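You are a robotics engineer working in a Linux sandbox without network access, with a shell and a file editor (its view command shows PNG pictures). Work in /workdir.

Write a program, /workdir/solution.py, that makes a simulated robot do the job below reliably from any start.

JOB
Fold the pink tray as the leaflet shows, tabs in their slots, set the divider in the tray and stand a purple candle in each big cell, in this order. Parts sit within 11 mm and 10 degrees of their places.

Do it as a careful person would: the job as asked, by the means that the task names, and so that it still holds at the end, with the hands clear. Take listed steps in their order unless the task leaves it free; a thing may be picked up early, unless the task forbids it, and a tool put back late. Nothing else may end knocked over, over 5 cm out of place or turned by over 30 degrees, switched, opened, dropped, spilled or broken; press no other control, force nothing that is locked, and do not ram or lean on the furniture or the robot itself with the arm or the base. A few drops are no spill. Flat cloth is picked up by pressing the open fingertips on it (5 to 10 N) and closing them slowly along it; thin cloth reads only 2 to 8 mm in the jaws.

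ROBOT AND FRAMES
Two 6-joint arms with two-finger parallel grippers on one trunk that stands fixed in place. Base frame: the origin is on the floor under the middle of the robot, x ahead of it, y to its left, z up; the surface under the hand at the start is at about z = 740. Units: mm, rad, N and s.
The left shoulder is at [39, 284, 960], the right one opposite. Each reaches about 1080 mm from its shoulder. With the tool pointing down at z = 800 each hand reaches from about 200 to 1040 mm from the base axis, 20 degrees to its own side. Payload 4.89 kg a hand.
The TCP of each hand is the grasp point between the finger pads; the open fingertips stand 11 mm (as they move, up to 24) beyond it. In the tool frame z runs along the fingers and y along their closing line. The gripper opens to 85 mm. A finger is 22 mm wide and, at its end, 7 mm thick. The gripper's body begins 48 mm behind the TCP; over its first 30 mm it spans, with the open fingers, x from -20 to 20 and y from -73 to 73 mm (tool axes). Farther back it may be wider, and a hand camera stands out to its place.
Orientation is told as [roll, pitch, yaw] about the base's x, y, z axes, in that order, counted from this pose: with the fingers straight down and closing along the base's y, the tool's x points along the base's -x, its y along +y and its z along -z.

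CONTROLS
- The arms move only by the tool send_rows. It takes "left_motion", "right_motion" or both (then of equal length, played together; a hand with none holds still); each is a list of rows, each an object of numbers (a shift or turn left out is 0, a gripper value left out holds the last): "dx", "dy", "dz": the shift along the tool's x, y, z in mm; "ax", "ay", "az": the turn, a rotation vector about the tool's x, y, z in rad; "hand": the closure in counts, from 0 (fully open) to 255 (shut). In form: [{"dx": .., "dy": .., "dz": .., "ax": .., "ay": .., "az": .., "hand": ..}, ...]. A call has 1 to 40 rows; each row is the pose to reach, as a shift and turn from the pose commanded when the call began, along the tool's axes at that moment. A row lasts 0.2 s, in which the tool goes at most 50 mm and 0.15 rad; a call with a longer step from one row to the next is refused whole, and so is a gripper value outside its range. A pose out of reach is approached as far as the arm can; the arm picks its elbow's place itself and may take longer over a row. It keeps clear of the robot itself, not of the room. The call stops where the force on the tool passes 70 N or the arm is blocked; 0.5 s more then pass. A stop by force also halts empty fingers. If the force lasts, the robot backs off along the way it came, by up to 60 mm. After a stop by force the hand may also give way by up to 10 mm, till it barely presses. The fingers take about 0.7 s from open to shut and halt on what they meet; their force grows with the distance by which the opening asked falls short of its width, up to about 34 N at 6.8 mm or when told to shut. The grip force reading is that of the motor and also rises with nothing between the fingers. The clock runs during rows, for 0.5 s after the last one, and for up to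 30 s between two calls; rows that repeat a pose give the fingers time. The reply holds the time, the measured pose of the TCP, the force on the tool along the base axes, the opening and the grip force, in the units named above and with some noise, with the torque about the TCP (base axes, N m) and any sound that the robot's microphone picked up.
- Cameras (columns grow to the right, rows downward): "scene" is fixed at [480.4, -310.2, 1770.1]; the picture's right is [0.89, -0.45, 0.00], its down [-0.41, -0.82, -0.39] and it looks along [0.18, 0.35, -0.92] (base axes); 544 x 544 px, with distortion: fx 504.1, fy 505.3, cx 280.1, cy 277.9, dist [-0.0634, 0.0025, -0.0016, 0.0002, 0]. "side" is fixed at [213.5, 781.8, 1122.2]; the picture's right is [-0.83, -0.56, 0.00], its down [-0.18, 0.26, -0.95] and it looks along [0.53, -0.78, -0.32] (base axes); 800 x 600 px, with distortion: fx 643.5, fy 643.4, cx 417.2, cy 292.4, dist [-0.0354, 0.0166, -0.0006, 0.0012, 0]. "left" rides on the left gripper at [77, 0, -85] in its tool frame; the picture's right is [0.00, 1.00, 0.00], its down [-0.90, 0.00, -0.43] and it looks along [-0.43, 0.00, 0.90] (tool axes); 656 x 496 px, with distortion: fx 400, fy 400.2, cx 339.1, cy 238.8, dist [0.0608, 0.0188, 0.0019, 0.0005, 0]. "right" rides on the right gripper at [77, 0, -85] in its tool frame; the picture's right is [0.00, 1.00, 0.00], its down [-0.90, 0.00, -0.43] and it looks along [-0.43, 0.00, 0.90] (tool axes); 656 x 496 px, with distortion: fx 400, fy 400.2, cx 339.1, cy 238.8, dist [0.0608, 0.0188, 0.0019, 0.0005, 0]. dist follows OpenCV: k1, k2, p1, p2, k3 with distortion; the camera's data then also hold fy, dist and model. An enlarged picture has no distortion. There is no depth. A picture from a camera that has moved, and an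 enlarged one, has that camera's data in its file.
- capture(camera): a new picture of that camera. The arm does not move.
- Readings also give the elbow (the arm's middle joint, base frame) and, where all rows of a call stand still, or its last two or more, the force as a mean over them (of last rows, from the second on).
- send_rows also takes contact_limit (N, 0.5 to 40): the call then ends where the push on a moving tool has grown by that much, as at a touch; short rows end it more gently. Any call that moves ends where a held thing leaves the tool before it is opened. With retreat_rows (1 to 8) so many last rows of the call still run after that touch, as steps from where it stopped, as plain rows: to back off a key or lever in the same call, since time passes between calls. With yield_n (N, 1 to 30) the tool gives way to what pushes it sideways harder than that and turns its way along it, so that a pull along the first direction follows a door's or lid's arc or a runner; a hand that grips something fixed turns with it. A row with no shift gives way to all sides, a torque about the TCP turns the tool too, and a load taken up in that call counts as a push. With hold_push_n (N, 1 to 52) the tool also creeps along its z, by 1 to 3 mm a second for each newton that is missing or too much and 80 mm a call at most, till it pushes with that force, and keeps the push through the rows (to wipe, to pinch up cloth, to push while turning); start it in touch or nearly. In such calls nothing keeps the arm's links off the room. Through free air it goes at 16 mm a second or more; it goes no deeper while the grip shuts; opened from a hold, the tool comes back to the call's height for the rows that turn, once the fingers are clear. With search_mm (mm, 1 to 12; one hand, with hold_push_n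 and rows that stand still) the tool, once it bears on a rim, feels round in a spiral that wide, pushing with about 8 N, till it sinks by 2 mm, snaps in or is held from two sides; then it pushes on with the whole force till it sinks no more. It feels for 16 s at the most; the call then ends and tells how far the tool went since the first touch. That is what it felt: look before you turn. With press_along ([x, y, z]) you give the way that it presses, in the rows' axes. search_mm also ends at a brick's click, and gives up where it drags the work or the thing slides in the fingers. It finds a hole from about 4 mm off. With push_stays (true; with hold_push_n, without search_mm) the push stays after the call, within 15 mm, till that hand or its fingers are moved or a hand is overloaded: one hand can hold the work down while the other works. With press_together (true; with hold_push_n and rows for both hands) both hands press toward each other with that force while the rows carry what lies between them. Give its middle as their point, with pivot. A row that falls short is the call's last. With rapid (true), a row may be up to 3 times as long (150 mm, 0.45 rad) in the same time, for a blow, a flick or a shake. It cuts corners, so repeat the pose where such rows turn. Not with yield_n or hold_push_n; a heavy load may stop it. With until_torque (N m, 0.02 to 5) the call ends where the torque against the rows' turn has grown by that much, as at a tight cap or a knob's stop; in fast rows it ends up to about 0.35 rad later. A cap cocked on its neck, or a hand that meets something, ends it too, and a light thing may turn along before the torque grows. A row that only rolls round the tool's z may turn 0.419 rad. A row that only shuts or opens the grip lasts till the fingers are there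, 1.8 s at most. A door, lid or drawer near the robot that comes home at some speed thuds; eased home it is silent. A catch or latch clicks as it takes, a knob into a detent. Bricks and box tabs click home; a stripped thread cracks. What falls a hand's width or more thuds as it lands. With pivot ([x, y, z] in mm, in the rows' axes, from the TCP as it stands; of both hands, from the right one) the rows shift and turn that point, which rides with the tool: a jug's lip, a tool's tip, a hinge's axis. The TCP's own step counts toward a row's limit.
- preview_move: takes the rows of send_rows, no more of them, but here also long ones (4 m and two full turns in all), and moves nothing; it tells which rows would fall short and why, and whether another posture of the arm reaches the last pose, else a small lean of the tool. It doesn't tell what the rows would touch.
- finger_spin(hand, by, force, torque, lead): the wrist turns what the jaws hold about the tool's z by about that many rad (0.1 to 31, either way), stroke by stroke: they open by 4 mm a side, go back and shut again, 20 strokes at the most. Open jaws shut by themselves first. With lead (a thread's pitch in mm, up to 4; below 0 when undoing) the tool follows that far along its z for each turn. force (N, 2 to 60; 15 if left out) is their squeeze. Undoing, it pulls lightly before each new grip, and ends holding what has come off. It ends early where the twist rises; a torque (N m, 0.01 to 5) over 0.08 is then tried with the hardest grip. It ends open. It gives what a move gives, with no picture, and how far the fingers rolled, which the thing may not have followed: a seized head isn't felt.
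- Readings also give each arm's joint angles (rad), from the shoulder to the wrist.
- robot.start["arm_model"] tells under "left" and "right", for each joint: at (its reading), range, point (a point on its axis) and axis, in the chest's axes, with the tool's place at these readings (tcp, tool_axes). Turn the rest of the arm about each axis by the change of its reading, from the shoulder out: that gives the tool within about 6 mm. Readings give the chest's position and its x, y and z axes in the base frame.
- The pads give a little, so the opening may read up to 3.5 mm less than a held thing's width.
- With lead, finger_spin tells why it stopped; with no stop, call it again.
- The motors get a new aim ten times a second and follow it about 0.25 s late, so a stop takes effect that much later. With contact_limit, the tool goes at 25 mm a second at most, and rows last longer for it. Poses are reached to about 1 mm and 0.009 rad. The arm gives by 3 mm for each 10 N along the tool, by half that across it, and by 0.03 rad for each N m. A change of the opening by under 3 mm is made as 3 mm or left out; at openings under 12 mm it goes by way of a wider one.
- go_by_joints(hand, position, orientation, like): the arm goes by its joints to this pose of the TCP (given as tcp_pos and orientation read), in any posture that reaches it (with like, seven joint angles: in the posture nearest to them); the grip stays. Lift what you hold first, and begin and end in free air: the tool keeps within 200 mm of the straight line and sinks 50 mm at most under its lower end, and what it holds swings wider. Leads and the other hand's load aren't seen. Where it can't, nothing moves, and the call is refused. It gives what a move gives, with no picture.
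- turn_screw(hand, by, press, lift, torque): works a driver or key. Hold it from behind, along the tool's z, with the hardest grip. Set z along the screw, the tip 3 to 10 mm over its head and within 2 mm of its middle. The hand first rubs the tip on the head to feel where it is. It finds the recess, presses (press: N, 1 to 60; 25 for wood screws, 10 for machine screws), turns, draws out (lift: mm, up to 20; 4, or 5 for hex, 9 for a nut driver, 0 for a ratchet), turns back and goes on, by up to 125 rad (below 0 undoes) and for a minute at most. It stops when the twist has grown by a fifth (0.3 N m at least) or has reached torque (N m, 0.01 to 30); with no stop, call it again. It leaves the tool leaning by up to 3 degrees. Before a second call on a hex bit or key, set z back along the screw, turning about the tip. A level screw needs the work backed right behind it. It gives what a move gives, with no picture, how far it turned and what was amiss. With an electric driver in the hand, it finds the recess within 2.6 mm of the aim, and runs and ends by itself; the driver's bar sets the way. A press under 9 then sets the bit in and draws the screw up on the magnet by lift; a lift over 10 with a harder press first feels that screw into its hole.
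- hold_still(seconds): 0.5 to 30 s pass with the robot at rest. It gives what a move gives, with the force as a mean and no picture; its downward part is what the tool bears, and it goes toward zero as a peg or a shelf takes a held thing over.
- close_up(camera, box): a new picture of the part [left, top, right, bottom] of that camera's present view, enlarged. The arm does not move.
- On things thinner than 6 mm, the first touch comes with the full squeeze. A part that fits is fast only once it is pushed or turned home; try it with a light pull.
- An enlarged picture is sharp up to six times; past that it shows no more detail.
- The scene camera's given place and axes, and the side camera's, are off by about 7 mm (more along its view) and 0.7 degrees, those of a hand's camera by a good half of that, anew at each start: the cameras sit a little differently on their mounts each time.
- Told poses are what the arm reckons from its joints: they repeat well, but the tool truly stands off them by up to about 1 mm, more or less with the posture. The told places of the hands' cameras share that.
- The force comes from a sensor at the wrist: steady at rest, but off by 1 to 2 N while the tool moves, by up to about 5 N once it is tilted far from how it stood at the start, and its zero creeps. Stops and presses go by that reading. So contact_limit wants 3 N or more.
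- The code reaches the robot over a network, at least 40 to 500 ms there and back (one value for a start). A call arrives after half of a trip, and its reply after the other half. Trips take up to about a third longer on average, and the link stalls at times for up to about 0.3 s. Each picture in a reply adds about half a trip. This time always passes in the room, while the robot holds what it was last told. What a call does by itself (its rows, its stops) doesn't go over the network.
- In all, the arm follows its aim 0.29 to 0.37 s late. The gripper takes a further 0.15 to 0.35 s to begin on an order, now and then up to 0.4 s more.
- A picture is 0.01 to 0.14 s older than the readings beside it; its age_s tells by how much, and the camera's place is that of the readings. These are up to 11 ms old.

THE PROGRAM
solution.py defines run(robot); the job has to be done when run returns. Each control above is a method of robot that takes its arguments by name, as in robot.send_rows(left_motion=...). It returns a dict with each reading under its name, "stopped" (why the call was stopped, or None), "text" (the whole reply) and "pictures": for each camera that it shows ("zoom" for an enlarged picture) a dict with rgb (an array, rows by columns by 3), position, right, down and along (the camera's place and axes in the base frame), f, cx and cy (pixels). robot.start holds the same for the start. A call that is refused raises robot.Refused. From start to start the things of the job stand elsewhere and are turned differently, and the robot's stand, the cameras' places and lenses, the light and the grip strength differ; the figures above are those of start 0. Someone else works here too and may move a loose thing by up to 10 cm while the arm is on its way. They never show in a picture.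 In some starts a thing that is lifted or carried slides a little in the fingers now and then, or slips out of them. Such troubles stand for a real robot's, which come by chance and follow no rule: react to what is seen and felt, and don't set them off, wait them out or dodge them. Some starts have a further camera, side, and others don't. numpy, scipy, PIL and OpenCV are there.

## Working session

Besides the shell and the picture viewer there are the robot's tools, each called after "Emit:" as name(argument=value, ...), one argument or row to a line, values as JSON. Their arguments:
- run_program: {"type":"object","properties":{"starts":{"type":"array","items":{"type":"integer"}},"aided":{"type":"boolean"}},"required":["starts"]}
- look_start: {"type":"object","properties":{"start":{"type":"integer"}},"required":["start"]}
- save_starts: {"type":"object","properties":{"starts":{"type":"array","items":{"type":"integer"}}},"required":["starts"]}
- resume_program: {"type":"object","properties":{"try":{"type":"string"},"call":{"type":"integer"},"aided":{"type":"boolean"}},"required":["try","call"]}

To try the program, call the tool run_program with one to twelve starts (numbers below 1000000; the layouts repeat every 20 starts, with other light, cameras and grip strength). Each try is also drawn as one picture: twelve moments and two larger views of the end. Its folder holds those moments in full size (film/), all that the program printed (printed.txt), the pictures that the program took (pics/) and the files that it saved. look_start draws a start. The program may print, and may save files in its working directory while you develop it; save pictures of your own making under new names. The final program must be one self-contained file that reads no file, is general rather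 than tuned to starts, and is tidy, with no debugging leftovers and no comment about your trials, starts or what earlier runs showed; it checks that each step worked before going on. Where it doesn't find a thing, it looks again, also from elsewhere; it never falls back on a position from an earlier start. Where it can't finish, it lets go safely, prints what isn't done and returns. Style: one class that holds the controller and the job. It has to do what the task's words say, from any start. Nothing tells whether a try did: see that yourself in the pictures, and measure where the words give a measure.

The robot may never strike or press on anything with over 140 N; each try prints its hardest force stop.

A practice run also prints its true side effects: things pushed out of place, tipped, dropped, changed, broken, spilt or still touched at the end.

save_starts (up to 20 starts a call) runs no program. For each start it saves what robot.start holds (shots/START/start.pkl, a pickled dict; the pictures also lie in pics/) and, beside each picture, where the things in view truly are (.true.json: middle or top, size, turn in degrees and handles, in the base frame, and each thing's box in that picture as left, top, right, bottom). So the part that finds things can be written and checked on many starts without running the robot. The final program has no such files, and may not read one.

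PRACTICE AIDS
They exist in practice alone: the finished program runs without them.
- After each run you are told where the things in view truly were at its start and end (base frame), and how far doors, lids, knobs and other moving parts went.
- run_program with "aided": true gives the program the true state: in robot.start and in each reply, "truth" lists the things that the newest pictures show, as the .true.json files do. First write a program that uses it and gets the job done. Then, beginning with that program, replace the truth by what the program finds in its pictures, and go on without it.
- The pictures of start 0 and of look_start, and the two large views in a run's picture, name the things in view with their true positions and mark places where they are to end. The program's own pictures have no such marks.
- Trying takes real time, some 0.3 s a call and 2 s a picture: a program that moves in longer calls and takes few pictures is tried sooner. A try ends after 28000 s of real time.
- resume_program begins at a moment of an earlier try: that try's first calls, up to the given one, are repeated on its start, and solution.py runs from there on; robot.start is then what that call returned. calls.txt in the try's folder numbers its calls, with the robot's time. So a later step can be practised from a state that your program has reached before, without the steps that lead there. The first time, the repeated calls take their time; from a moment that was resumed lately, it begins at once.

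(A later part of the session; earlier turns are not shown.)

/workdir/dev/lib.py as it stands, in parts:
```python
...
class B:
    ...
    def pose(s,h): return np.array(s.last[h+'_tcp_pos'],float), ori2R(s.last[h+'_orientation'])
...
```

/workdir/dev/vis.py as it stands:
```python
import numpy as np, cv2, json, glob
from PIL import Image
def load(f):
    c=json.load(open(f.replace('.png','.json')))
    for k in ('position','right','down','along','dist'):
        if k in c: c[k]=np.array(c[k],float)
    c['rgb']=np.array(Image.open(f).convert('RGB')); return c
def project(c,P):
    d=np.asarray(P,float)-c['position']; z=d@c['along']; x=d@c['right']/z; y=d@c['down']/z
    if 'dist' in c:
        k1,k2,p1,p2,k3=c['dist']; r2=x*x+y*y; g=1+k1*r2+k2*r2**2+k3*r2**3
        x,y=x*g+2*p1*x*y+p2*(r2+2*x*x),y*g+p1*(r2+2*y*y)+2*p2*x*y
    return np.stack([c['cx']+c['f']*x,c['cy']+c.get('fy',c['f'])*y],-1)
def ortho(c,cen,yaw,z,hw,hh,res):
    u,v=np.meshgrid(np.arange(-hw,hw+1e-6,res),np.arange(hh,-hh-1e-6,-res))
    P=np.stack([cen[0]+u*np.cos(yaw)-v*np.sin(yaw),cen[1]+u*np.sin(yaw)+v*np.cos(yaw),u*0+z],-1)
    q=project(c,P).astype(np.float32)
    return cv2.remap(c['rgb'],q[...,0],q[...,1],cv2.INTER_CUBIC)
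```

View /tmp/sheet.png

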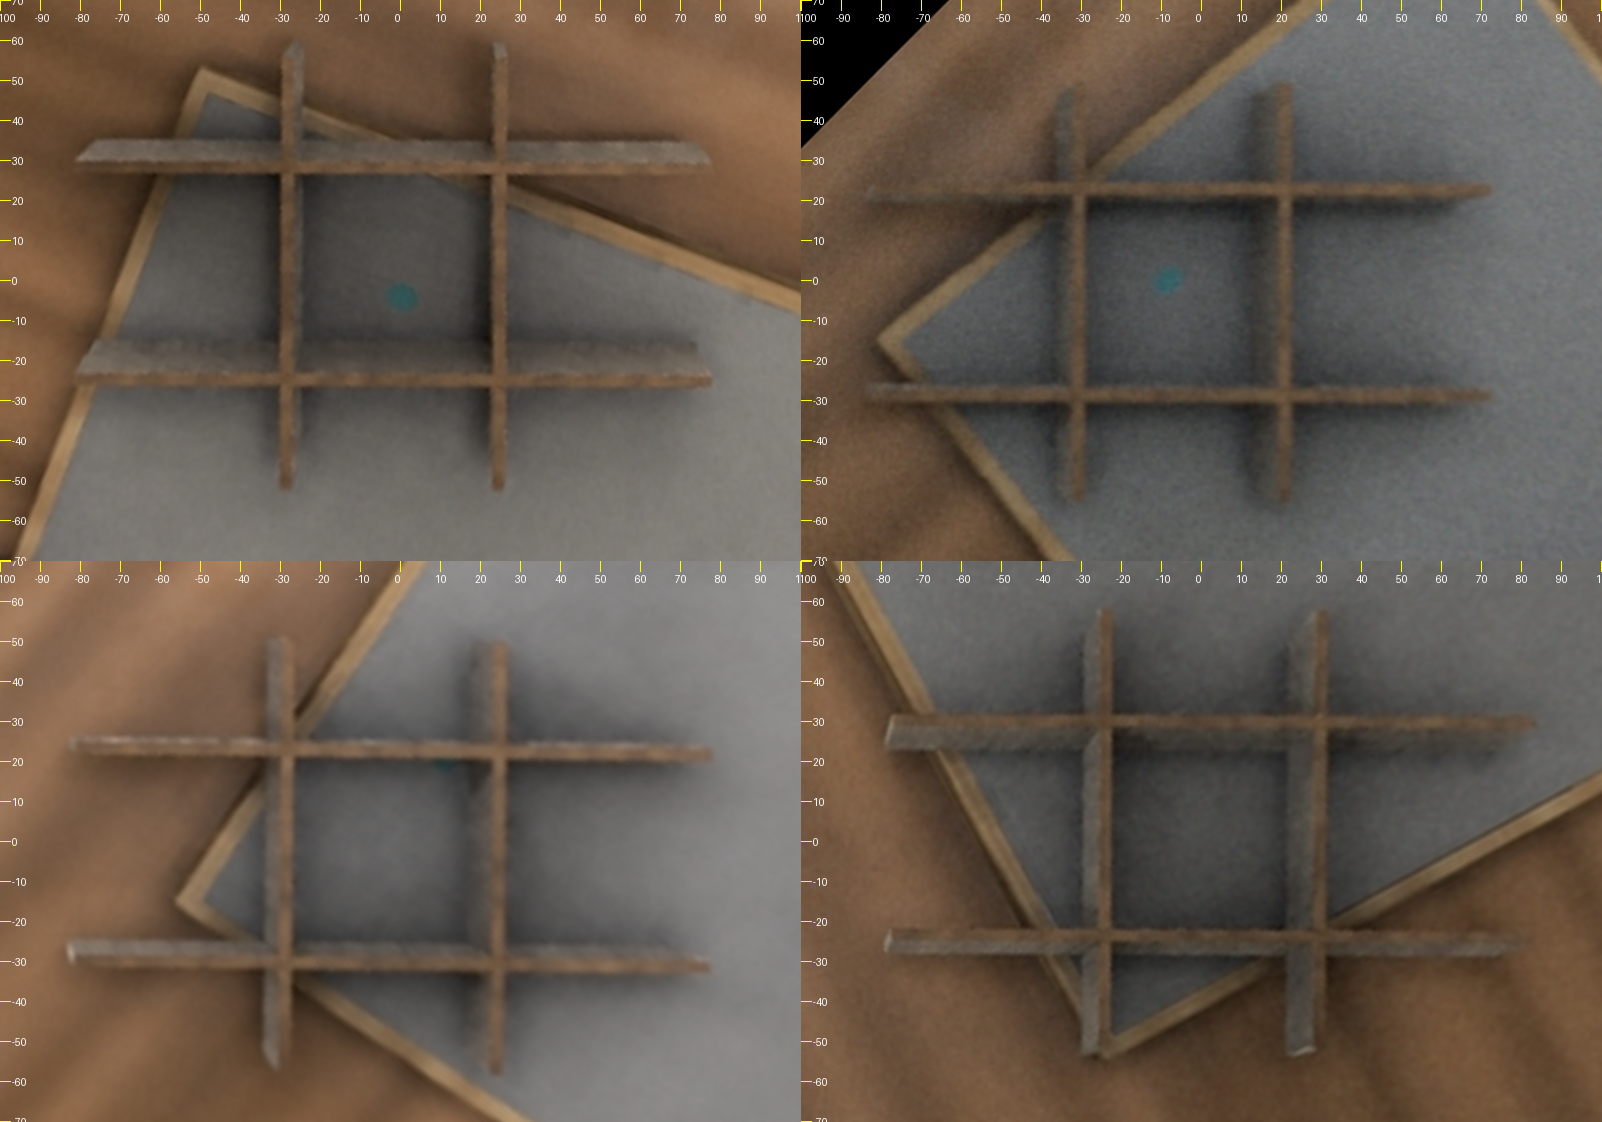

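```bash
mkdir -p /workdir/src && cd /workdir/src && cat > 00_head.py <<'E'
"""Folds the pink tray, sets the divider in it and stands a purple candle in each big cell.

Lengths are in mm, angles in rad, forces in N. The tray's own frame has u along its length,
v across it and z up from the table. The far end is +u, the left wall +v.
"""
import itertools

import cv2
import numpy as np
from scipy import ndimage
from scipy.optimize import least_squares
from scipy.spatial.transform import Rotation

DEG = np.pi / 180
UP = np.array([0.0, 0.0, 1.0])
TABLE = 740.0

# The robot.
SIDE = {'left': 1, 'right': -1}
HAND = {1: 'left', -1: 'right'}
TOOL_DOWN = np.diag([-1.0, 1.0, -1.0])
CAMERA_ON_TOOL = np.array([77.0, 0.0, -85.0])
CAMERA_PITCH = 25.5 * DEG
WRIST_BEHIND_TCP = 242.0
WRIST_OFFSET = 133.0
OPEN = 85.2
OPENINGS = [0.0, 21.2, 42.3, 64.4, 75.0, OPEN]
COUNTS = [255, 192, 128, 64, 31, 0]
TIP_BEYOND_TCP = [24.0, 24.3, 22.2, 18.1, 15.0, 11.1]
FINGER_HALF_WIDTH = 11.0
FINGER_THICKNESS = 7.0

# The card: hinge lines, panel lengths and the outline of an ear (along it, up the wall).
WALL_HINGE, WALL_HEIGHT = 56.0, 46.6
EAR_HINGE = 83.3
EAR = [(0, 1.5), (51.6, 1.5), (51.6, 29), (27.7, 42.5), (0, 44.5)]
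END_HINGE, END_HEIGHT, END_TOP, END_INNER = 86.0, 46.7, 5.0, 44.6
# Where each fold's angle stands in the card's state [x, y, yaw, angles ...].
WALL_AT = {1: 3, -1: 4}
EAR_AT = {(1, 1): 5, (1, -1): 6, (-1, 1): 7, (-1, -1): 8}
END_AT = {1: 9, -1: 10}
ROLL_AT = {1: 11, -1: 12}

# The divider and the candles.
DIVIDER_HALF = np.array([78.0, 53.0, 9.0])
STRIP_AT, STRIP_HALF = 26.2, 1.5
CANDLE_RADIUS, CANDLE_HALF = 20.0, 20.0
BOARD_HEIGHT = 13.0

# The map of the table, and the wood's colour as (ln R/G, ln B/G).
CELL = 2.0
MAP_X, MAP_Y = np.arange(300, 1040, CELL), np.arange(-620, 760, CELL)
WOOD = np.array([0.30, -0.35])


class TrayJob:
    """The controller of both arms, their cameras and the steps of the job."""

    def __init__(self, robot):
        self.robot = robot
        self.state = robot.start
        self.aim = {hand: self.pose(hand) for hand in SIDE}
        self.mount = {camera: np.zeros(6) for camera in ('left', 'right', 'scene')}
        self.card = np.zeros(13)

E
cat > 10_geom.py <<'E'
    # ------------------------------------------------------------------ geometry

    @staticmethod
    def turn(vector):
        return Rotation.from_rotvec(vector).as_matrix()

    @staticmethod
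    def toward(heading):
        return np.array([np.cos(heading), np.sin(heading), 0.0])

    @staticmethod
    def wrap(angle, period=2 * np.pi):
        return (angle + period / 2) % period - period / 2

    @staticmethod
    def tip_length(opening):
        return np.interp(opening, OPENINGS, TIP_BEYOND_TCP)

    def gripper_boxes(self, opening):
        """Corners of boxes, in the tool frame, that enclose the fingers and their links."""
        tip, gap = self.tip_length(opening), opening / 2
        boxes = []
        for side in (1, -1):
            boxes.append([(x, side * y, z) for x in (-12, 12) for y in (gap - 1, gap + 9) for z in (tip - 40, tip + 1)])
            boxes.append([(x, side * y, z) for x in (-19, 19) for y, z in (
                (gap - 1, tip - 34), (gap + 14, tip - 30), (min(gap + 42, 73), -45), (0, -48))])
        return np.array(boxes, float)

    def card_faces(self, card):
        """The panels of the card in the given state."""
        faces = [[(u, v, 1) for u, v in ((-END_HINGE, -WALL_HINGE), (END_HINGE, -WALL_HINGE),
                                         (END_HINGE, WALL_HINGE), (-END_HINGE, WALL_HINGE))]]
        for side in (1, -1):
            c, s = np.cos(card[WALL_AT[side]]), np.sin(card[WALL_AT[side]])
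            panels = [[(-EAR_HINGE, 0, 0), (EAR_HINGE, 0, 0), (EAR_HINGE, WALL_HEIGHT, 0), (-EAR_HINGE, WALL_HEIGHT, 0)]]
            for end in (1, -1):
                fold = card[EAR_AT[side, end]]
                panels.append([(end * (EAR_HINGE + a * np.cos(fold)), up, a * np.sin(fold)) for a, up in EAR])
            faces += [[(u, side * (WALL_HINGE + up * c - inward * s), 1 + up * s + inward * c) for u, up, inward in panel]
                      for panel in panels]
        for end in (1, -1):
            u, z, angle = END_HINGE, 1.0, card[END_AT[end]]
            for length, near, far in ((END_HEIGHT, 56, 56), (END_TOP, 55, 54), (END_INNER, 53.5, 50.5)):
                u2, z2 = u + length * np.cos(angle), z + length * np.sin(angle)
                faces.append([(end * u, -near, z), (end * u, near, z), (end * u2, far, z2), (end * u2, -far, z2)])
                u, z, angle = u2, z2, angle + card[ROLL_AT[end]]
        axes, origin = self.turn(card[2] * UP), np.array([card[0], card[1], TABLE])
        return [origin + np.array(face) @ axes.T for face in faces]

    def divider_axes(self, divider):
        return self.turn([divider[4], divider[5], 0]) @ self.turn(divider[3] * UP)

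    def divider_faces(self, divider):
        """The eight sides, then the four top edges, of a divider at [x, y, z, yaw, tilt x, tilt y]."""
        sides, tops = [], []
        for way, at in itertools.product((0, 1), (STRIP_AT, -STRIP_AT)):
            half, top, order = DIVIDER_HALF[way], DIVIDER_HALF[2], [way, 1 - way, 2]
            for b in (at - STRIP_HALF, at + STRIP_HALF):
                sides.append(np.array([(-half, b, -top), (half, b, -top), (half, b, top), (-half, b, top)])[:, order])
            tops.append(np.array([(a * half, at + b * STRIP_HALF, top)
                                  for a, b in ((-1, -1), (1, -1), (1, 1), (-1, 1))])[:, order])
        return divider[:3] + np.array(sides + tops) @ self.divider_axes(divider).T

E
cat > 20_see.py <<'E'
    # ------------------------------------------------------------------ pictures

    def capture(self, camera):
        return self.prepare(camera, self.robot.capture(camera=camera)['pictures'][camera])

    def prepare(self, camera, picture):
        """A picture with its colour classes; the hand's own fingers are left out."""
        view = {key: picture[key] for key in ('f', 'fy', 'cx', 'cy', 'dist')}
        view.update(camera=camera, position=np.array(picture['position'], float),
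                    axes=np.array([picture['right'], picture['down'], picture['along']], float).T)
        rgb = cv2.GaussianBlur(picture['rgb'].astype(np.float32), (0, 0), 0.8) + 2
        tint = np.log(rgb[..., [0, 2]] / rgb[..., [1]]) - WOOD.astype(np.float32)
        hidden = np.uint8(rgb.max(axis=2) < 30)
        if camera in SIDE:
            position, axes = self.pose(camera)
            for box in self.gripper_boxes(self.opening(camera)):
                cv2.fillConvexPoly(hidden, cv2.convexHull(np.int32(self.project(view, position + box @ axes.T))), 1)
        seen = cv2.dilate(hidden, np.ones((7, 7))) == 0
        woody = seen & (np.abs(tint).max(axis=2) < 0.17)
        if woody.mean() > 0.05:
            tint -= np.median(tint[woody], axis=0)
        red, blue = tint[..., 0], tint[..., 1]
        view['wood'] = seen & (np.abs(red) < 0.14) & (np.abs(blue) < 0.17)
        view['pink'] = seen & (np.abs(red - 0.06) < 0.17) & (np.abs(blue - 0.4) < 0.17)
        view['yellow'] = seen & (blue < -0.3) & (red < 0.15)
        view['not wood'] = np.where(seen, np.clip((blue - 0.04) / 0.3, 0, 1), np.nan).astype(np.float32)
        view['purple'] = np.where(seen, np.clip((blue - 0.48) / 0.22, 0, 1) * (red > -0.2), np.nan).astype(np.float32)
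        return view

    def eye(self, view, mount=None):
        """The camera's place and axes, corrected for how it sits on its mount."""
        mount = self.mount[view['camera']] if mount is None else mount
        return view['position'] + view['axes'] @ mount[:3], view['axes'] @ self.turn(mount[3:])

    def project(self, view, points, mount=None):
        position, axes = self.eye(view, mount)
        local = (points - position) @ axes
        depth = np.maximum(local[..., 2], 1.0)
        x, y = np.clip(local[..., 0] / depth, -1.4, 1.4), np.clip(local[..., 1] / depth, -1.4, 1.4)
        k1, k2, p1, p2, k3 = view['dist']
        r2 = x * x + y * y
        gain = 1 + r2 * (k1 + r2 * (k2 + r2 * k3))
        return np.stack([view['cx'] + view['f'] * (x * gain + 2 * p1 * x * y + p2 * (r2 + 2 * x * x)),
                         view['cy'] + view['fy'] * (y * gain + 2 * p2 * x * y + p1 * (r2 + 2 * y * y))], axis=-1)

    @staticmethod
    def sample(image, pixels):
        """The image at the given pixels, NaN outside it."""
        values = ndimage.map_coordinates(np.asarray(image, np.float32), [pixels[..., 1].ravel(), pixels[..., 0].ravel()],
                                         order=1, cval=np.nan)
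        return values.reshape(pixels.shape[:-1])

    def from_above(self, view, image, height):
        """The image laid onto the map, at a height over the table."""
        x, y = np.meshgrid(MAP_X, MAP_Y, indexing='ij')
        return self.sample(image, self.project(view, np.dstack([x, y, np.full_like(x, TABLE + height)])))

    def paint(self, view, faces, cover=()):
        """The pixels that the faces fill, less those of the covering faces."""
        mask = np.zeros(view['wood'].shape, np.uint8)
        for value, group in ((255, faces), (0, cover)):
            for face in group:
                cv2.fillPoly(mask, [np.int32(np.round(16 * self.project(view, face)))], value, shift=4)
        return mask.astype(np.float32) / 255

    def step_along(self, image, pixels, normals, reach):
        """How far along each normal the image steps from high to low: NaN where it doesn't, inf where hidden."""
        offsets = np.arange(-reach - 3, reach + 3.1, 0.5)
        profile = self.sample(image, pixels[:, None] + offsets[None, :, None] * normals[:, None])
        windows = np.lib.stride_tricks.sliding_window_view(profile, 13, axis=1)
        kernel = np.array([1, 2, 3, 4, 4, 3, 0, -3, -4, -4, -3, -2, -1]) / 17
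        step, offsets = windows @ kernel, offsets[6:-6]
        hidden = np.isnan(step[:, len(offsets) // 2])
        step = np.nan_to_num(step)
        best = np.clip(np.argmax(step * (1 - 0.3 * np.abs(offsets) / (reach + 6)), axis=1), 1, len(offsets) - 2)
        before, peak, after = (step[np.arange(len(step)), best + k] for k in (-1, 0, 1))
        found = offsets[best] + np.clip(0.25 * (before - after) / np.minimum(before - 2 * peak + after, -1e-6), -1, 1)
        return np.where(peak > 0.3, found, np.where(hidden, np.inf, np.nan))

    def fit(self, views, shape, image, start, spread, reaches=(14, 7, 3, 3), covering=0, calibrate=False):
        """Fits a shape's outline to the edges in the pictures.

        shape(values) gives its faces, of which the last `covering` only hide the others. Values with
        a spread are free; with `calibrate`, the last six are the camera's mount. Returns the values
        and the share of the outline that lies on an edge.
        """
        start, spread = np.array(start, float), np.array(spread, float)
        values, free, share = start.copy(), spread > 0, 0.0
        faces = shape(start)
        drawn = len(faces) - covering
        first, blend = 0, []
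        for face in faces[:drawn]:
            for i in range(len(face)):
                j = (i + 1) % len(face)
                count = int(np.linalg.norm(face[j] - face[i]) / 4) + 1
                blend += [(first + i, first + j, (k + 0.5) / count) for k in range(count)]
            first += len(face)
        a, b, t = (np.array(column) for column in zip(*blend))

        def outline(values):
            corners = np.concatenate(shape(values))
            return corners[a] + (corners[b] - corners[a]) * t[:, None]

        def misfit(steps):
            trial = start.copy()
            trial[free] += steps * spread[free]
            points, mount = outline(trial), trial[-6:] if calibrate else None
            gaps = [((self.project(view, points[index], mount) - target) * normal).sum(axis=1)
                    for view, index, target, normal in matches]
            return np.concatenate(gaps + [steps])

        for reach in reaches:
            matches, visible = [], 0
            faces, points = shape(values), outline(values)
            for view in views:
                mask = cv2.GaussianBlur(self.paint(view, faces[:drawn], faces[drawn:]), (0, 0), 1.2)
                pixels = self.project(view, points)
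                slope = np.stack([self.sample(mask, pixels - d) - self.sample(mask, pixels + d) for d in np.eye(2)], axis=1)
                strength = np.linalg.norm(slope, axis=1)
                index = np.flatnonzero((strength > 0.42) & (np.abs(self.sample(mask, pixels) - 0.55) < 0.3))
                normal = slope[index] / strength[index, None]
                offset = self.step_along(view[image], pixels[index], normal, reach)
                found = np.isfinite(offset)
                visible += np.sum(~np.isinf(offset))
                matches.append((view, index[found], (pixels[index] + offset[:, None] * normal)[found], normal[found]))
            if sum(len(match[1]) for match in matches) < 12:
                return values, 0.0
            result = least_squares(misfit, ((values - start)[free] / spread[free]), loss='cauchy',
                                   f_scale=max(0.7, reach / 4), max_nfev=12)
            values[free] = start[free] + result.x * spread[free]
            if calibrate:
                self.mount[views[0]['camera']] = values[-6:].copy()
            share = np.sum(np.abs(result.fun[:-free.sum()]) < 1.5) / visible
        return values, share

    def best_match(self, evidence, template, yaws):
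        """Where on the map, and at which yaw, the template matches the evidence best."""
        best = (-np.inf, None)
        for yaw in yaws:
            score = cv2.filter2D(np.float32(evidence), -1, np.float32(template(yaw)), borderType=cv2.BORDER_CONSTANT)
            i, j = np.unravel_index(np.argmax(score), score.shape)
            if score[i, j] > best[0]:
                best = (score[i, j], np.array([MAP_X[i], MAP_Y[j], yaw]))
        return best[1]

    @staticmethod
    def stencil(polygons, half):
        """Polygons about the origin, drawn on a square piece of the map."""
        image = np.zeros((2 * half + 1, 2 * half + 1), np.uint8)
        for polygon in polygons:
            cv2.fillPoly(image, [np.int32(np.round(16 * (polygon[:, 1::-1] / CELL + half)))], 1, shift=4)
        return image

    # ------------------------------------------------------------------ finding the things

    def search_card(self, views):
        """The card's rough place anywhere on the map, folded as far as it is known to be."""
        flat = not self.card[3:].any()
        views = views if flat else views[:1]
        evidence = sum(np.nan_to_num(self.from_above(view, 1.0 * view['pink'] - view['wood'], 1)) for view in views)
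        eye = self.eye(views[0])[0]

        def template(yaw):
            faces = self.card_faces(np.r_[self.card[:2], yaw, self.card[3:]])
            shadows = [eye + (face - eye) * (eye[2] - TABLE - 1) / (eye[2] - face[:, 2:]) for face in faces]
            inside = self.stencil([shadow[:, :2] - self.card[:2] for shadow in shadows], 115)
            return 2.0 * inside - cv2.dilate(inside, np.ones((15, 15)))

        yaws = np.arange(-90, 90, 5) * DEG if flat else self.card[2] + np.arange(-60, 61, 5) * DEG
        return self.best_match(np.clip(evidence, -1, 1), template, yaws)

    def search_divider(self, views):
        """The divider's rough pose: brown top edges right above grey sides."""
        yaws, found = np.arange(-90, 90, 3) * DEG, []
        for foot in (BOARD_HEIGHT, 1):
            top = foot + 2 * DIVIDER_HALF[2]
            evidence = sum(np.nan_to_num(self.from_above(view, view['not wood'], top - 11)
                                         - self.from_above(view, view['not wood'], top)) for view in views)

            def template(yaw):
                lines = self.stencil(self.divider_faces(np.array([0, 0, 0, yaw, 0, 0]))[8:], 50)
                return cv2.GaussianBlur(np.float32(lines), (0, 0), 0.8)

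            x, y, yaw = self.best_match(evidence, template, yaws)
            found.append(np.array([x, y, TABLE + foot + DIVIDER_HALF[2], yaw, 0, 0]))
        return found

    def fit_divider(self, views, guess, spread=(10, 10, 4, 0.1, 0.1, 0.1), reaches=(8, 5, 3, 3)):
        return self.fit(views, self.divider_faces, 'not wood', guess, spread, reaches, covering=4)

E
cat > /workdir/dev/off.py <<'E'
import sys,json,glob,time,pickle,types
sys.path.insert(0,'/workdir/dev')
import numpy as np,cv2
from vis import load
from PIL import Image
np.set_printoptions(precision=1,suppress=True,linewidth=170)
src=''.join(open(f).read() for f in sorted(glob.glob('/workdir/src/[0-9]*.py')))
open('/tmp/sol.py','w').write(src); sys.path.insert(0,'/tmp')
from sol import *
import sol
if not hasattr(TrayJob,'pose'):
    TrayJob.pose=lambda s,h:(np.array(s.state[h+'_tcp_pos'],float),Rotation.from_euler('xyz',s.state[h+'_orientation']).as_matrix()@TOOL_DOWN)
    TrayJob.opening=lambda s,h:s.state[h+'_grip_width']
def start(n):
    st=pickle.load(open(f'/workdir/shots/{n}/start.pkl','rb'))
    j=TrayJob(types.SimpleNamespace(start=st))
    V={}
    for c in ('left','right','scene'):
        V[c]=j.prepare(c,st['pictures'][c]); V[c]['rgb']=st['pictures'][c]['rgb']
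    T=[]
    for c in ('scene','left','right'):
        for t in json.load(open(f'/workdir/shots/{n}/pics/000_{c}.true.json'))['things']:
            if not any(t['name']==o['name'] and t['centre']==o['centre'] for o in T): T.append(t)
    return j,V,T
def draw(j,v,faces,col=(0,255,0),im=None,k=1):
    if im is None: im=cv2.resize(v['rgb'],None,fx=k,fy=k,interpolation=cv2.INTER_CUBIC)
    for f in faces: cv2.polylines(im,[np.int32(16*((j.project(v,f)+.5)*k-.5))],True,col,1,cv2.LINE_AA,4)
    return im
def sheet(ims,cols,W=1560):
    w=W//cols; h=int(w*ims[0].shape[0]/ims[0].shape[1]); S=Image.new('RGB',(w*cols,h*((len(ims)+cols-1)//cols)))
    for i,im in enumerate(ims): S.paste(Image.fromarray(np.uint8(im)).resize((w,h),Image.LANCZOS),(i%cols*w,i//cols*h))
    S.save('/tmp/sheet.png')
E
cat > /tmp/a.py <<'E'
import sys; sys.path.insert(0,'/workdir/dev')
from off import *
P=np.load('/workdir/dev/traypose.npy')
for n in range(20):
    j,V,T=start(n); t0=time.time()
    g=j.search_card([V['left'],V['right']]); t1=time.time()
    c,sh=j.fit([V['left']],j.card_faces,'not wood',np.r_[g,np.zeros(10)],np.r_[20,20,.2,np.zeros(10)]); t2=time.time()
    d=[t for t in T if t['name']=='card divider'][0]
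    out=''
    for g in j.search_divider([V['right'],V['left']]):
        dv,s2=j.fit_divider([V['right']],g)
        out+=' | %s %.1f tilt %s sh %.2f'%(dv[:3]-d['centre'],j.wrap(dv[3]-d['yaw']*DEG,np.pi)/DEG,dv[4:]/DEG,s2)
    print(n,c[:2]-P[n,:2],'%.1f %.2f'%(j.wrap(c[2]-P[n,2],np.pi)/DEG,sh),'t %.1f %.1f %.1f'%(t1-t0,t2-t1,time.time()-t2),out)
E
python /tmp/a.py
```

```text
0 [ 8.9 -3. ] 0.4 0.49 t 0.5 0.1 1.3  | [214. 451.   0.] 53.0 tilt [0. 0.] sh 0.00 | [222. 453. -12.] 53.0 tilt [0. 0.] sh 0.00
1 [-2.7 -4.7] -0.2 0.45 t 0.4 0.1 1.3  | [188.6  92.    0.2] 43.2 tilt [ 0.1 -0.1] sh 0.15 | [194.3  89.8 -11.8] 43.5 tilt [ 0.9 -0.5] sh 0.15
2 [1.9 2.2] 0.0 0.59 t 0.4 0.0 1.2  | [115. 432.   0.] -58.0 tilt [0. 0.] sh 0.00 | [127. 432. -12.] -58.0 tilt [0. 0.] sh 0.00
3 [-2.3  2.7] -0.5 0.95 t 0.4 0.0 1.3  | [143.8  -0.1   6.3] -13.9 tilt [6.7 0.6] sh 0.15 | [130.7   3.7  19.4] -18.4 tilt [2.3 0.6] sh 0.20
4 [6.2 1.9] -0.2 0.59 t 0.4 0.1 1.3  | [ 46.3 144.2   7.3] 44.2 tilt [ 0.6 -1.7] sh 0.18 | [151.5 165.8 -12.4] 45.0 tilt [ 1.  -0.1] sh 0.18
5 [ 1.1 -4.3] -0.5 0.41 t 0.4 0.1 1.3  | [141.7  44.5   0.6] -61.5 tilt [ 0.1 10.2] sh 0.18 | [146.8  44.3  -9.1] -61.4 tilt [ 0.2 -2.8] sh 0.20
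6 [7.8 1.9] 0.5 0.57 t 0.4 0.1 1.2  | [119. 254.   0.] 44.0 tilt [0. 0.] sh 0.00 | [121. 246. -12.] 44.0 tilt [0. 0.] sh 0.00
7 [-0.  -4.9] -0.4 0.72 t 0.4 0.0 1.3  | [111.1 164.5   0.1] 32.9 tilt [-1.2 -4. ] sh 0.07 | [114.3 143.4 -11.7] -51.2 tilt [-0.5 17.7] sh 0.13
8 [4.8 2.2] -0.1 0.59 t 0.4 0.0 1.3  | [159.9  62.5   0.5] -52.1 tilt [ 8.6 -1.6] sh 0.12 | [ 58.   91.4 -19.3] -52.1 tilt [-5.2 -0.1] sh 0.21
9 [ 1.9 -1.1] -0.6 0.43 t 0.4 0.1 1.2  | [161. 483.   0.] 26.0 tilt [0. 0.] sh 0.00 | [173. 487. -12.] 26.0 tilt [0. 0.] sh 0.00
10 [-1.9 -2.4] -0.6 0.67 t 0.4 0.0 1.3  | [173.  -62.7   0.1] 81.4 tilt [-1.6 11. ] sh 0.12 | [230.4 -37.7 -11.2] 83.1 tilt [ 2.  -2.8] sh 0.16
11 [-5.6 -7.4] -0.1 0.80 t 0.4 0.0 1.2  | [211. 308.   0.] 43.0 tilt [0. 0.] sh 0.00 | [225. 306. -12.] 46.0 tilt [0. 0.] sh 0.00
12 [-2.8 -4.6] 0.2 0.48 t 0.4 0.0 1.2  | [185. 347.   0.] 52.0 tilt [0. 0.] sh 0.00 | [197. 345. -12.] 52.0 tilt [0. 0.] sh 0.00
13 [-1.4 -4.6] -0.0 0.90 t 0.4 0.0 1.2  | [183. 340.   0.] 53.0 tilt [0. 0.] sh 0.00 | [189. 344. -12.] 53.0 tilt [0. 0.] sh 0.00
14 [-2.6  4.8] -0.3 0.43 t 0.3 0.0 1.2  | [166. 370.   0.] 16.0 tilt [0. 0.] sh 0.00 | [180. 370. -12.] 16.0 tilt [0. 0.] sh 0.00
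15 [-6.6 -4.6] 0.2 0.54 t 0.4 0.0 1.2  | [111. 310.   0.] -84.0 tilt [0. 0.] sh 0.00 | [121. 312. -12.] -84.0 tilt [0. 0.] sh 0.00
16 [ 6.  -2.5] -0.2 0.49 t 0.4 0.1 1.2  | [120. 486.   0.] -78.0 tilt [0. 0.] sh 0.00 | [122. 496. -12.] -72.0 tilt [0. 0.] sh 0.00
17 [-1.6  1. ] 0.1 0.96 t 0.4 0.0 1.3  | [119.2  17.9 -11.4] 80.7 tilt [-2.   1.2] sh 0.15 | [184.4  37.4 -12.1] -18.7 tilt [0.7 0.5] sh 0.09
18 [-1.4 -3.2] -0.7 0.88 t 0.4 0.0 1.2  | [ 85. 416.   0.] -76.0 tilt [0. 0.] sh 0.00 | [167. 354. -12.] -76.0 tilt [0. 0.] sh 0.00
19 [ 1.9 -3. ] -0.5 0.57 t 0.4 0.0 1.3  | [167.  -47.9   2.8] 77.3 tilt [0.3 1.3] sh 0.17 | [172.2 -41.1  -8.4] 77.1 tilt [0.4 1.1] sh 0.17/tmp/sol.py:253: RuntimeWarning: invalid value encountered in multiply
  matches.append((view, index[found], (pixels[index] + offset[:, None] * normal)[found], normal[found]))
```

```bash
cd /workdir; cat > /tmp/a.py <<'E'
import sys; sys.path.insert(0,'/workdir/dev')
from off import *
ims=[]
for n in (3,4,8,17):
    j,V,T=start(n); v=V['right']
    d=[t for t in T if t['name']=='card divider'][0]
    i=int((d['centre'][0]-300)/2); k=int((d['centre'][1]+620)/2)
    a=j.from_above(v,v['not wood'],31); b=j.from_above(v,v['not wood'],20)
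    cr=lambda m:np.dstack([np.nan_to_num(m[i-70:i+70,k-70:k+70])]*3)
    ims+=[cr(a*255),cr((b-a)*127+128)]
sheet(ims,4)
E
python /tmp/a.py
```

```text
(no output)
```

View /tmp/sheet.png

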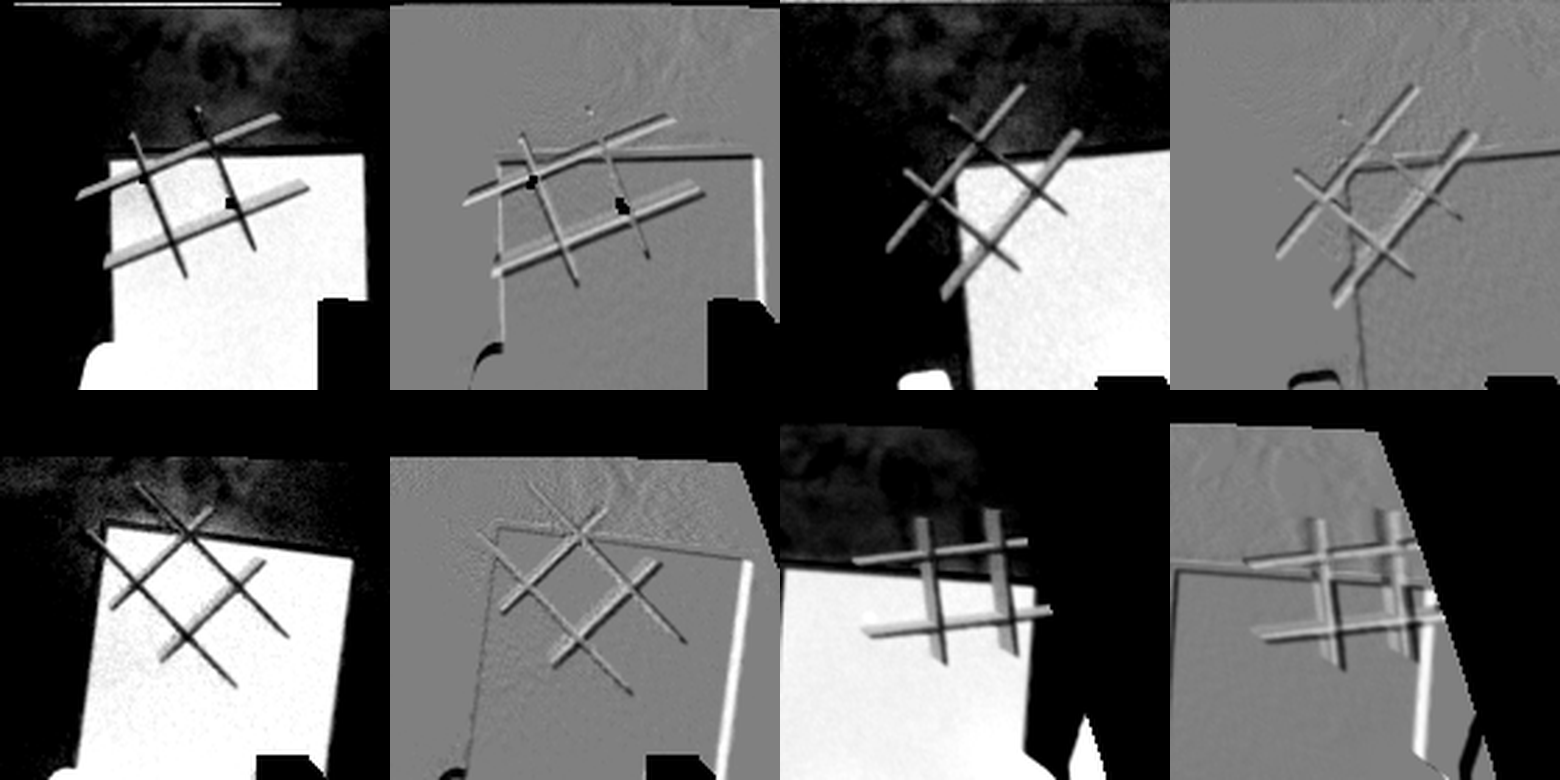

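```bash
cd /workdir; python - <<'E'
import re
p='src/20_see.py'; s=open(p).read()
a=s.index('    def search_divider'); b=s.index('    def fit_divider')
s=s[:a]+'''    def search_divider(self, view):
        """The divider's rough place and yaw in one picture, from the thin lines that its strips make."""
        image = self.from_above(view, view['not wood'], BOARD_HEIGHT + 2 * DIVIDER_HALF[2])
        known = cv2.erode(np.uint8(np.isfinite(image)), np.ones((7, 7)))
        image = np.nan_to_num(image)
        tops = cv2.morphologyEx(image, cv2.MORPH_BLACKHAT, np.ones((5, 5)))
        sides = cv2.morphologyEx(image, cv2.MORPH_TOPHAT, np.ones((7, 7)))

        def template(yaw):
            lines = np.float32(self.stencil(self.divider_faces(np.array([0, 0, 0, yaw, 0, 0]))[8:], 55))
            return cv2.GaussianBlur(lines, (0, 0), 1.2) - cv2.GaussianBlur(lines, (0, 0), 6)

        return self.best_match(known * np.clip(tops + 0.5 * sides, 0, 0.5), template, np.arange(-90, 90, 3) * DEG)

    def find_divider(self, views):
        """The divider's pose and how well it agrees with the pictures."""
        fits = []
        for view in views:
            x, y, yaw = self.search_divider(view)
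            eye = self.eye(view)[0]
            seen = np.array([x, y, TABLE + BOARD_HEIGHT + 2 * DIVIDER_HALF[2]])
            for sunk in (0, BOARD_HEIGHT / 2, BOARD_HEIGHT):
                top = seen + (seen - eye) * sunk / (eye[2] - seen[2])
                fits.append(self.fit_divider(views, np.r_[top - DIVIDER_HALF[2] * UP, yaw, 0, 0]))
        return max(fits, key=lambda fit: fit[1])

'''+s[b:]
s=s.replace("(pixels[index] + offset[:, None] * normal)[found], normal[found]))","pixels[index[found]] + offset[found, None] * normal[found], normal[found]))")
s=s.replace("(np.abs(red) < 0.14) & (np.abs(blue) < 0.17)","(np.abs(red) < 0.16) & (np.abs(blue) < 0.2)")
open(p,'w').write(s)
E
cat > /tmp/a.py <<'E'
import sys; sys.path.insert(0,'/workdir/dev')
from off import *
ims=[]
for n in range(20):
    j,V,T=start(n); t0=time.time()
    d=[t for t in T if t['name']=='card divider'][0]
    dv,s2=j.find_divider([V['right']])
    q=j.project(V['right'],np.array(d['centre']))
    print(n,q,'%s %.1f tilt %s sh %.2f'%(dv[:3]-d['centre'],j.wrap(dv[3]-d['yaw']*DEG,np.pi)/DEG,dv[4:]/DEG,s2),'%.1f'%(time.time()-t0))
E
python /tmp/a.py
```

```text
0 [574.8 152.2] [  3.7   2.8 -10.9] 0.8 tilt [-0.4  1.6] sh 0.28 0.9
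1 [489.6  54.8] [-2.1 -3.   3.7] -0.3 tilt [ 1.  -2.8] sh 0.27 0.9
2 [393.4 274.6] [ 2.9 -1.5 -5.8] 0.2 tilt [-1.9 -0.5] sh 0.58 0.8
3 [379.3 207.6] [-2.6 -2.7  3.8] -0.5 tilt [-1.   0.7] sh 0.73 0.8
4 [416.1 183.6] [-2.6  6.   2.5] 0.7 tilt [0.  1.5] sh 0.67 0.9
5 [365.1 208.2] [1.5 0.6 5.4] -0.6 tilt [-1.3 -0.7] sh 0.63 1.0
6 [562.7  56.3] [ 5.5  0.6 -8.7] -0.5 tilt [ 0.7 -4.1] sh 0.37 1.0
7 [476.7 230.7] [ 2.6 -1.7 -4.5] -1.2 tilt [-0.7 -0.5] sh 0.39 0.9
8 [442.4 152.5] [ 0.4 -3.2 -9.4] 0.5 tilt [3.8 0.5] sh 0.50 1.0
9 [369.9 178.5] [ 0.5 -4.8  0.5] -0.5 tilt [-1.5  0.3] sh 0.63 1.0
10 [737.9  30.8] [  25. -152.    0.] 80.0 tilt [0. 0.] sh 0.00 0.7
11 [561.6 136.9] [ 3.3 -0.9  0.7] -0.2 tilt [-0.4 -0.6] sh 0.42 0.9
12 [572.2  64.6] [-0.4 -0.5 -5.7] -0.2 tilt [1.4 0.5] sh 0.35 0.8
13 [729.6 -86.6] [193.7 -97.9 -84.7] -43.7 tilt [11.4 11.4] sh 0.10 0.9
14 [490.4 222.2] [2.6 5.7 0.6] -0.1 tilt [-0.1  2.4] sh 0.49 0.8
15 [645.   81.6] [ 3.1  1.2 -6.9] 0.3 tilt [1.  1.5] sh 0.39 0.8
16 [842.7 -78.1] [ 100. -144.    0.] -87.0 tilt [0. 0.] sh 0.00 0.7
17 [589.2 151.1] [ 3.4  1.3 -6.8] 0.5 tilt [0.2 0.4] sh 0.32 0.9
18 [663.1 -67.1] [ 71. -90.   0.] 50.0 tilt [0. 0.] sh 0.00 0.7
19 [664.3 -16.7] [47.4 22.7 -9.4] -1.1 tilt [ 1.3 -3.4] sh 0.20 0.9
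```

```bash
cd /workdir; grep -h -i "reach" runs/*/printed.txt | cut -c1-330 | head -8; grep -h -i "left the tool" runs/*/printed.txt | cut -c1-300 | head -3; python - <<'E'
import pickle
s=pickle.load(open('shots/3/start.pkl','rb'))
print(s.keys()); m=s['arm_model']['right']
for k,v in m.items(): print(k,v)
print(s['chest position'])
E
tail -30 runs/022_start17/printed.txt | cut -c1-200
```

```text
look t=5.8 l p=[765.2  31.8 830.4] err=[-55.7  23.9   0.1] F=[-1.2  0.  -0.6] w=85.3  ['left hand out of reach, approached as far as the arm can: row 5 (row 5: joint 3 at its end (1 is at the shoulder); short by 24.0 mm and 0.0 rad)']
 t=145.2 l p=[644.5 146.2 786.5] err=[0.5 4.2 9.1] F=[0.4 0.9 1.1] w=19.7  ["left hand out of reach, approached as far as the arm can: row 1 (row 1: the arm can't take that pose from this posture; short by 0.0 mm and 0.052 rad)", 'stops so far: 1, the hardest at 70 N']
{'stopped': None, 'text': 'right hand would fall short: row 1, 2 (row 1: joint 3 at its end (1 is at the shoulder); short by 345.0 mm and 0.0 rad; another posture of the arm reaches the last pose)', 'right hand would fall short': 'row 1, 2 (row 1: joint 3 at its end (1 is at the shoulder); short by 345.0 mm and 0.0 rad; another 
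{'stopped': None, 'text': 'right hand would fall short: row 1, 2 (row 1: joint 3 at its end (1 is at the shoulder); short by 460.0 mm and 0.0 rad; another posture of the arm reaches the last pose)', 'right hand would fall short': 'row 1, 2 (row 1: joint 3 at its end (1 is at the shoulder); short by 460.0 mm and 0.0 rad; another 
slid t=9.0 l p=[675.4  67.9 755.2] err=[ 65.4 -22.1   4.1] F=[ 0.4 -0.3  2.6] w=79.2 stopped in row 3 (left hand): the held thing left the tool; the comman 
 t=48.0 r p=[679.1  49.  775.1] err=[ 0.2 -0.4 -0.4] F=[-1.5  0.2 -0.3] w=48.7 stopped in row 3 (right hand): the held thing left the tool; the comma 
 t=43.1 l p=[667.3  59.3 756.2] err=[ 0.3  0.5 -4.9] F=[-0.7  0.   0.4] w=85.3 stopped in row 3 (left hand): the held thing left the tool; the comman 
dict_keys(['stopped', 'text', 'time_s', 'left_tcp_pos', 'left_orientation', 'left_contact_force', 'left_moment', 'left_grip_width', 'left_finger_force', 'left_joint angles', 'left_elbow', 'right_tcp_pos', 'right_orientation', 'right_contact_force', 'right_moment', 'right_grip_width', 'right_finger_force', 'right_joint angles', 'right_elbow', 'chest position', 'chest axes', 'pictures', 'arm_model'])
at [0.24976, 0.16424, 0.0, 1.83085, 1.99613, 1.57062, 0.25028]
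range [[-2.96706, 2.96706], [-1.65806, 1.95477], [0.0, 0.0], [0.03491, 2.86234], [-1.15192, 4.76475], [-2.96706, 2.96706], [-3.05433, 3.05433]]
point [[60.0, -420.0, 0.0], [25.9, -286.3, 0.0], [25.9, -286.3, 0.0], [125.6, -396.0, 419.3], [471.8, -307.7, 257.9], [440.4, -184.7, 257.9], [537.4, -159.9, 158.0]]
axis [[0.0, 0.0, 1.0], [-0.2472, 0.969, 0.0], [0.0, 0.0, 0.0], [-0.2472, 0.969, 0.0], [0.2472, -0.969, 0.0], [-0.969, -0.2472, -0.001], [0.0009, 0.0004, -1.0]]
slides [False, False, False, False, False, False, False]
tcp [537.5, -159.9, 15.9]
tool_axes [[-1.0, 0.0006, -0.0009], [0.0006, 1.0, 0.0004], [0.0009, 0.0004, -1.0]]
[0.0, -0.1, 960.1]
frame [621.2  87.8 740. ] -0.4 False
    bw=83 fw=83 lbe=86 lfe=86 rbe=90 rfe=90 riw=112 row=90 rwt=64 tray [621.0, 88.0, 743.0] -1.0 tilt 1
s w8.7 [ 2.5  1.  -0.8] [-7.5 -0.9 29.6] | 90.1 64.1 111.7 | bw82.8 fw82.8 e90 90 []
press w9.3 [ 5.4  0.6 -2.6] [-11.2  -4.3  41.5] | 89.4 74.7 101.7 | bw83.6 fw83.6 e89 89 []
 t=243.6 l p=[704.7  86.8 781.3] err=[ 0.  -0.4  1.2] F=[ 4.2 -1.1  0.8] w=6.7  ['heard: click, click']
pinch w6.7 [ 4.2 -1.1  0.8] [-11.6  -3.3  37.4] | 90.0 96.2 84.4 | bw86.5 fw86.5 e90 90 ['heard: click, click']
wait w6.7 [ 4.4 -0.9  0.5] [-12.   -3.2  37. ] | 89.5 96.9 83.6 | bw86.7 fw86.7 e90 90 []
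press w7.2 [ 6.2 -1.2 -0.5] [-15.7  -2.3  51.3] | 89.5 98.0 82.5 | bw86.8 fw86.7 e90 90 []
loose w9.6 [ 8.5 -0.3 -1.5] [-13.7  -2.5  42. ] | 89.5 98.1 82.4 | bw86.8 fw86.7 e90 90 []
pinch w6.7 [ 6.6 -0.1  0.6] [-21.8  -4.3  43. ] | 89.5 98.0 82.5 | bw86.8 fw86.8 e90 90 []
loose w15.9 [ 4.7 -0.6 -1.7] [-9.  -0.9 41.2] | 89.5 98.1 82.5 | bw86.8 fw86.8 e90 90 []
off w15.1 [ 0.3 -0.9 -0.3] [-3.2  0.4  0.2] | 89.4 97.3 83.2 | bw86.9 fw86.8 e90 90 []
open w59.7 [-0.3 -0.7  0.4] [-3.1  0.3  0.1] | 89.4 97.3 83.2 | bw86.9 fw86.8 e90 90 []
```

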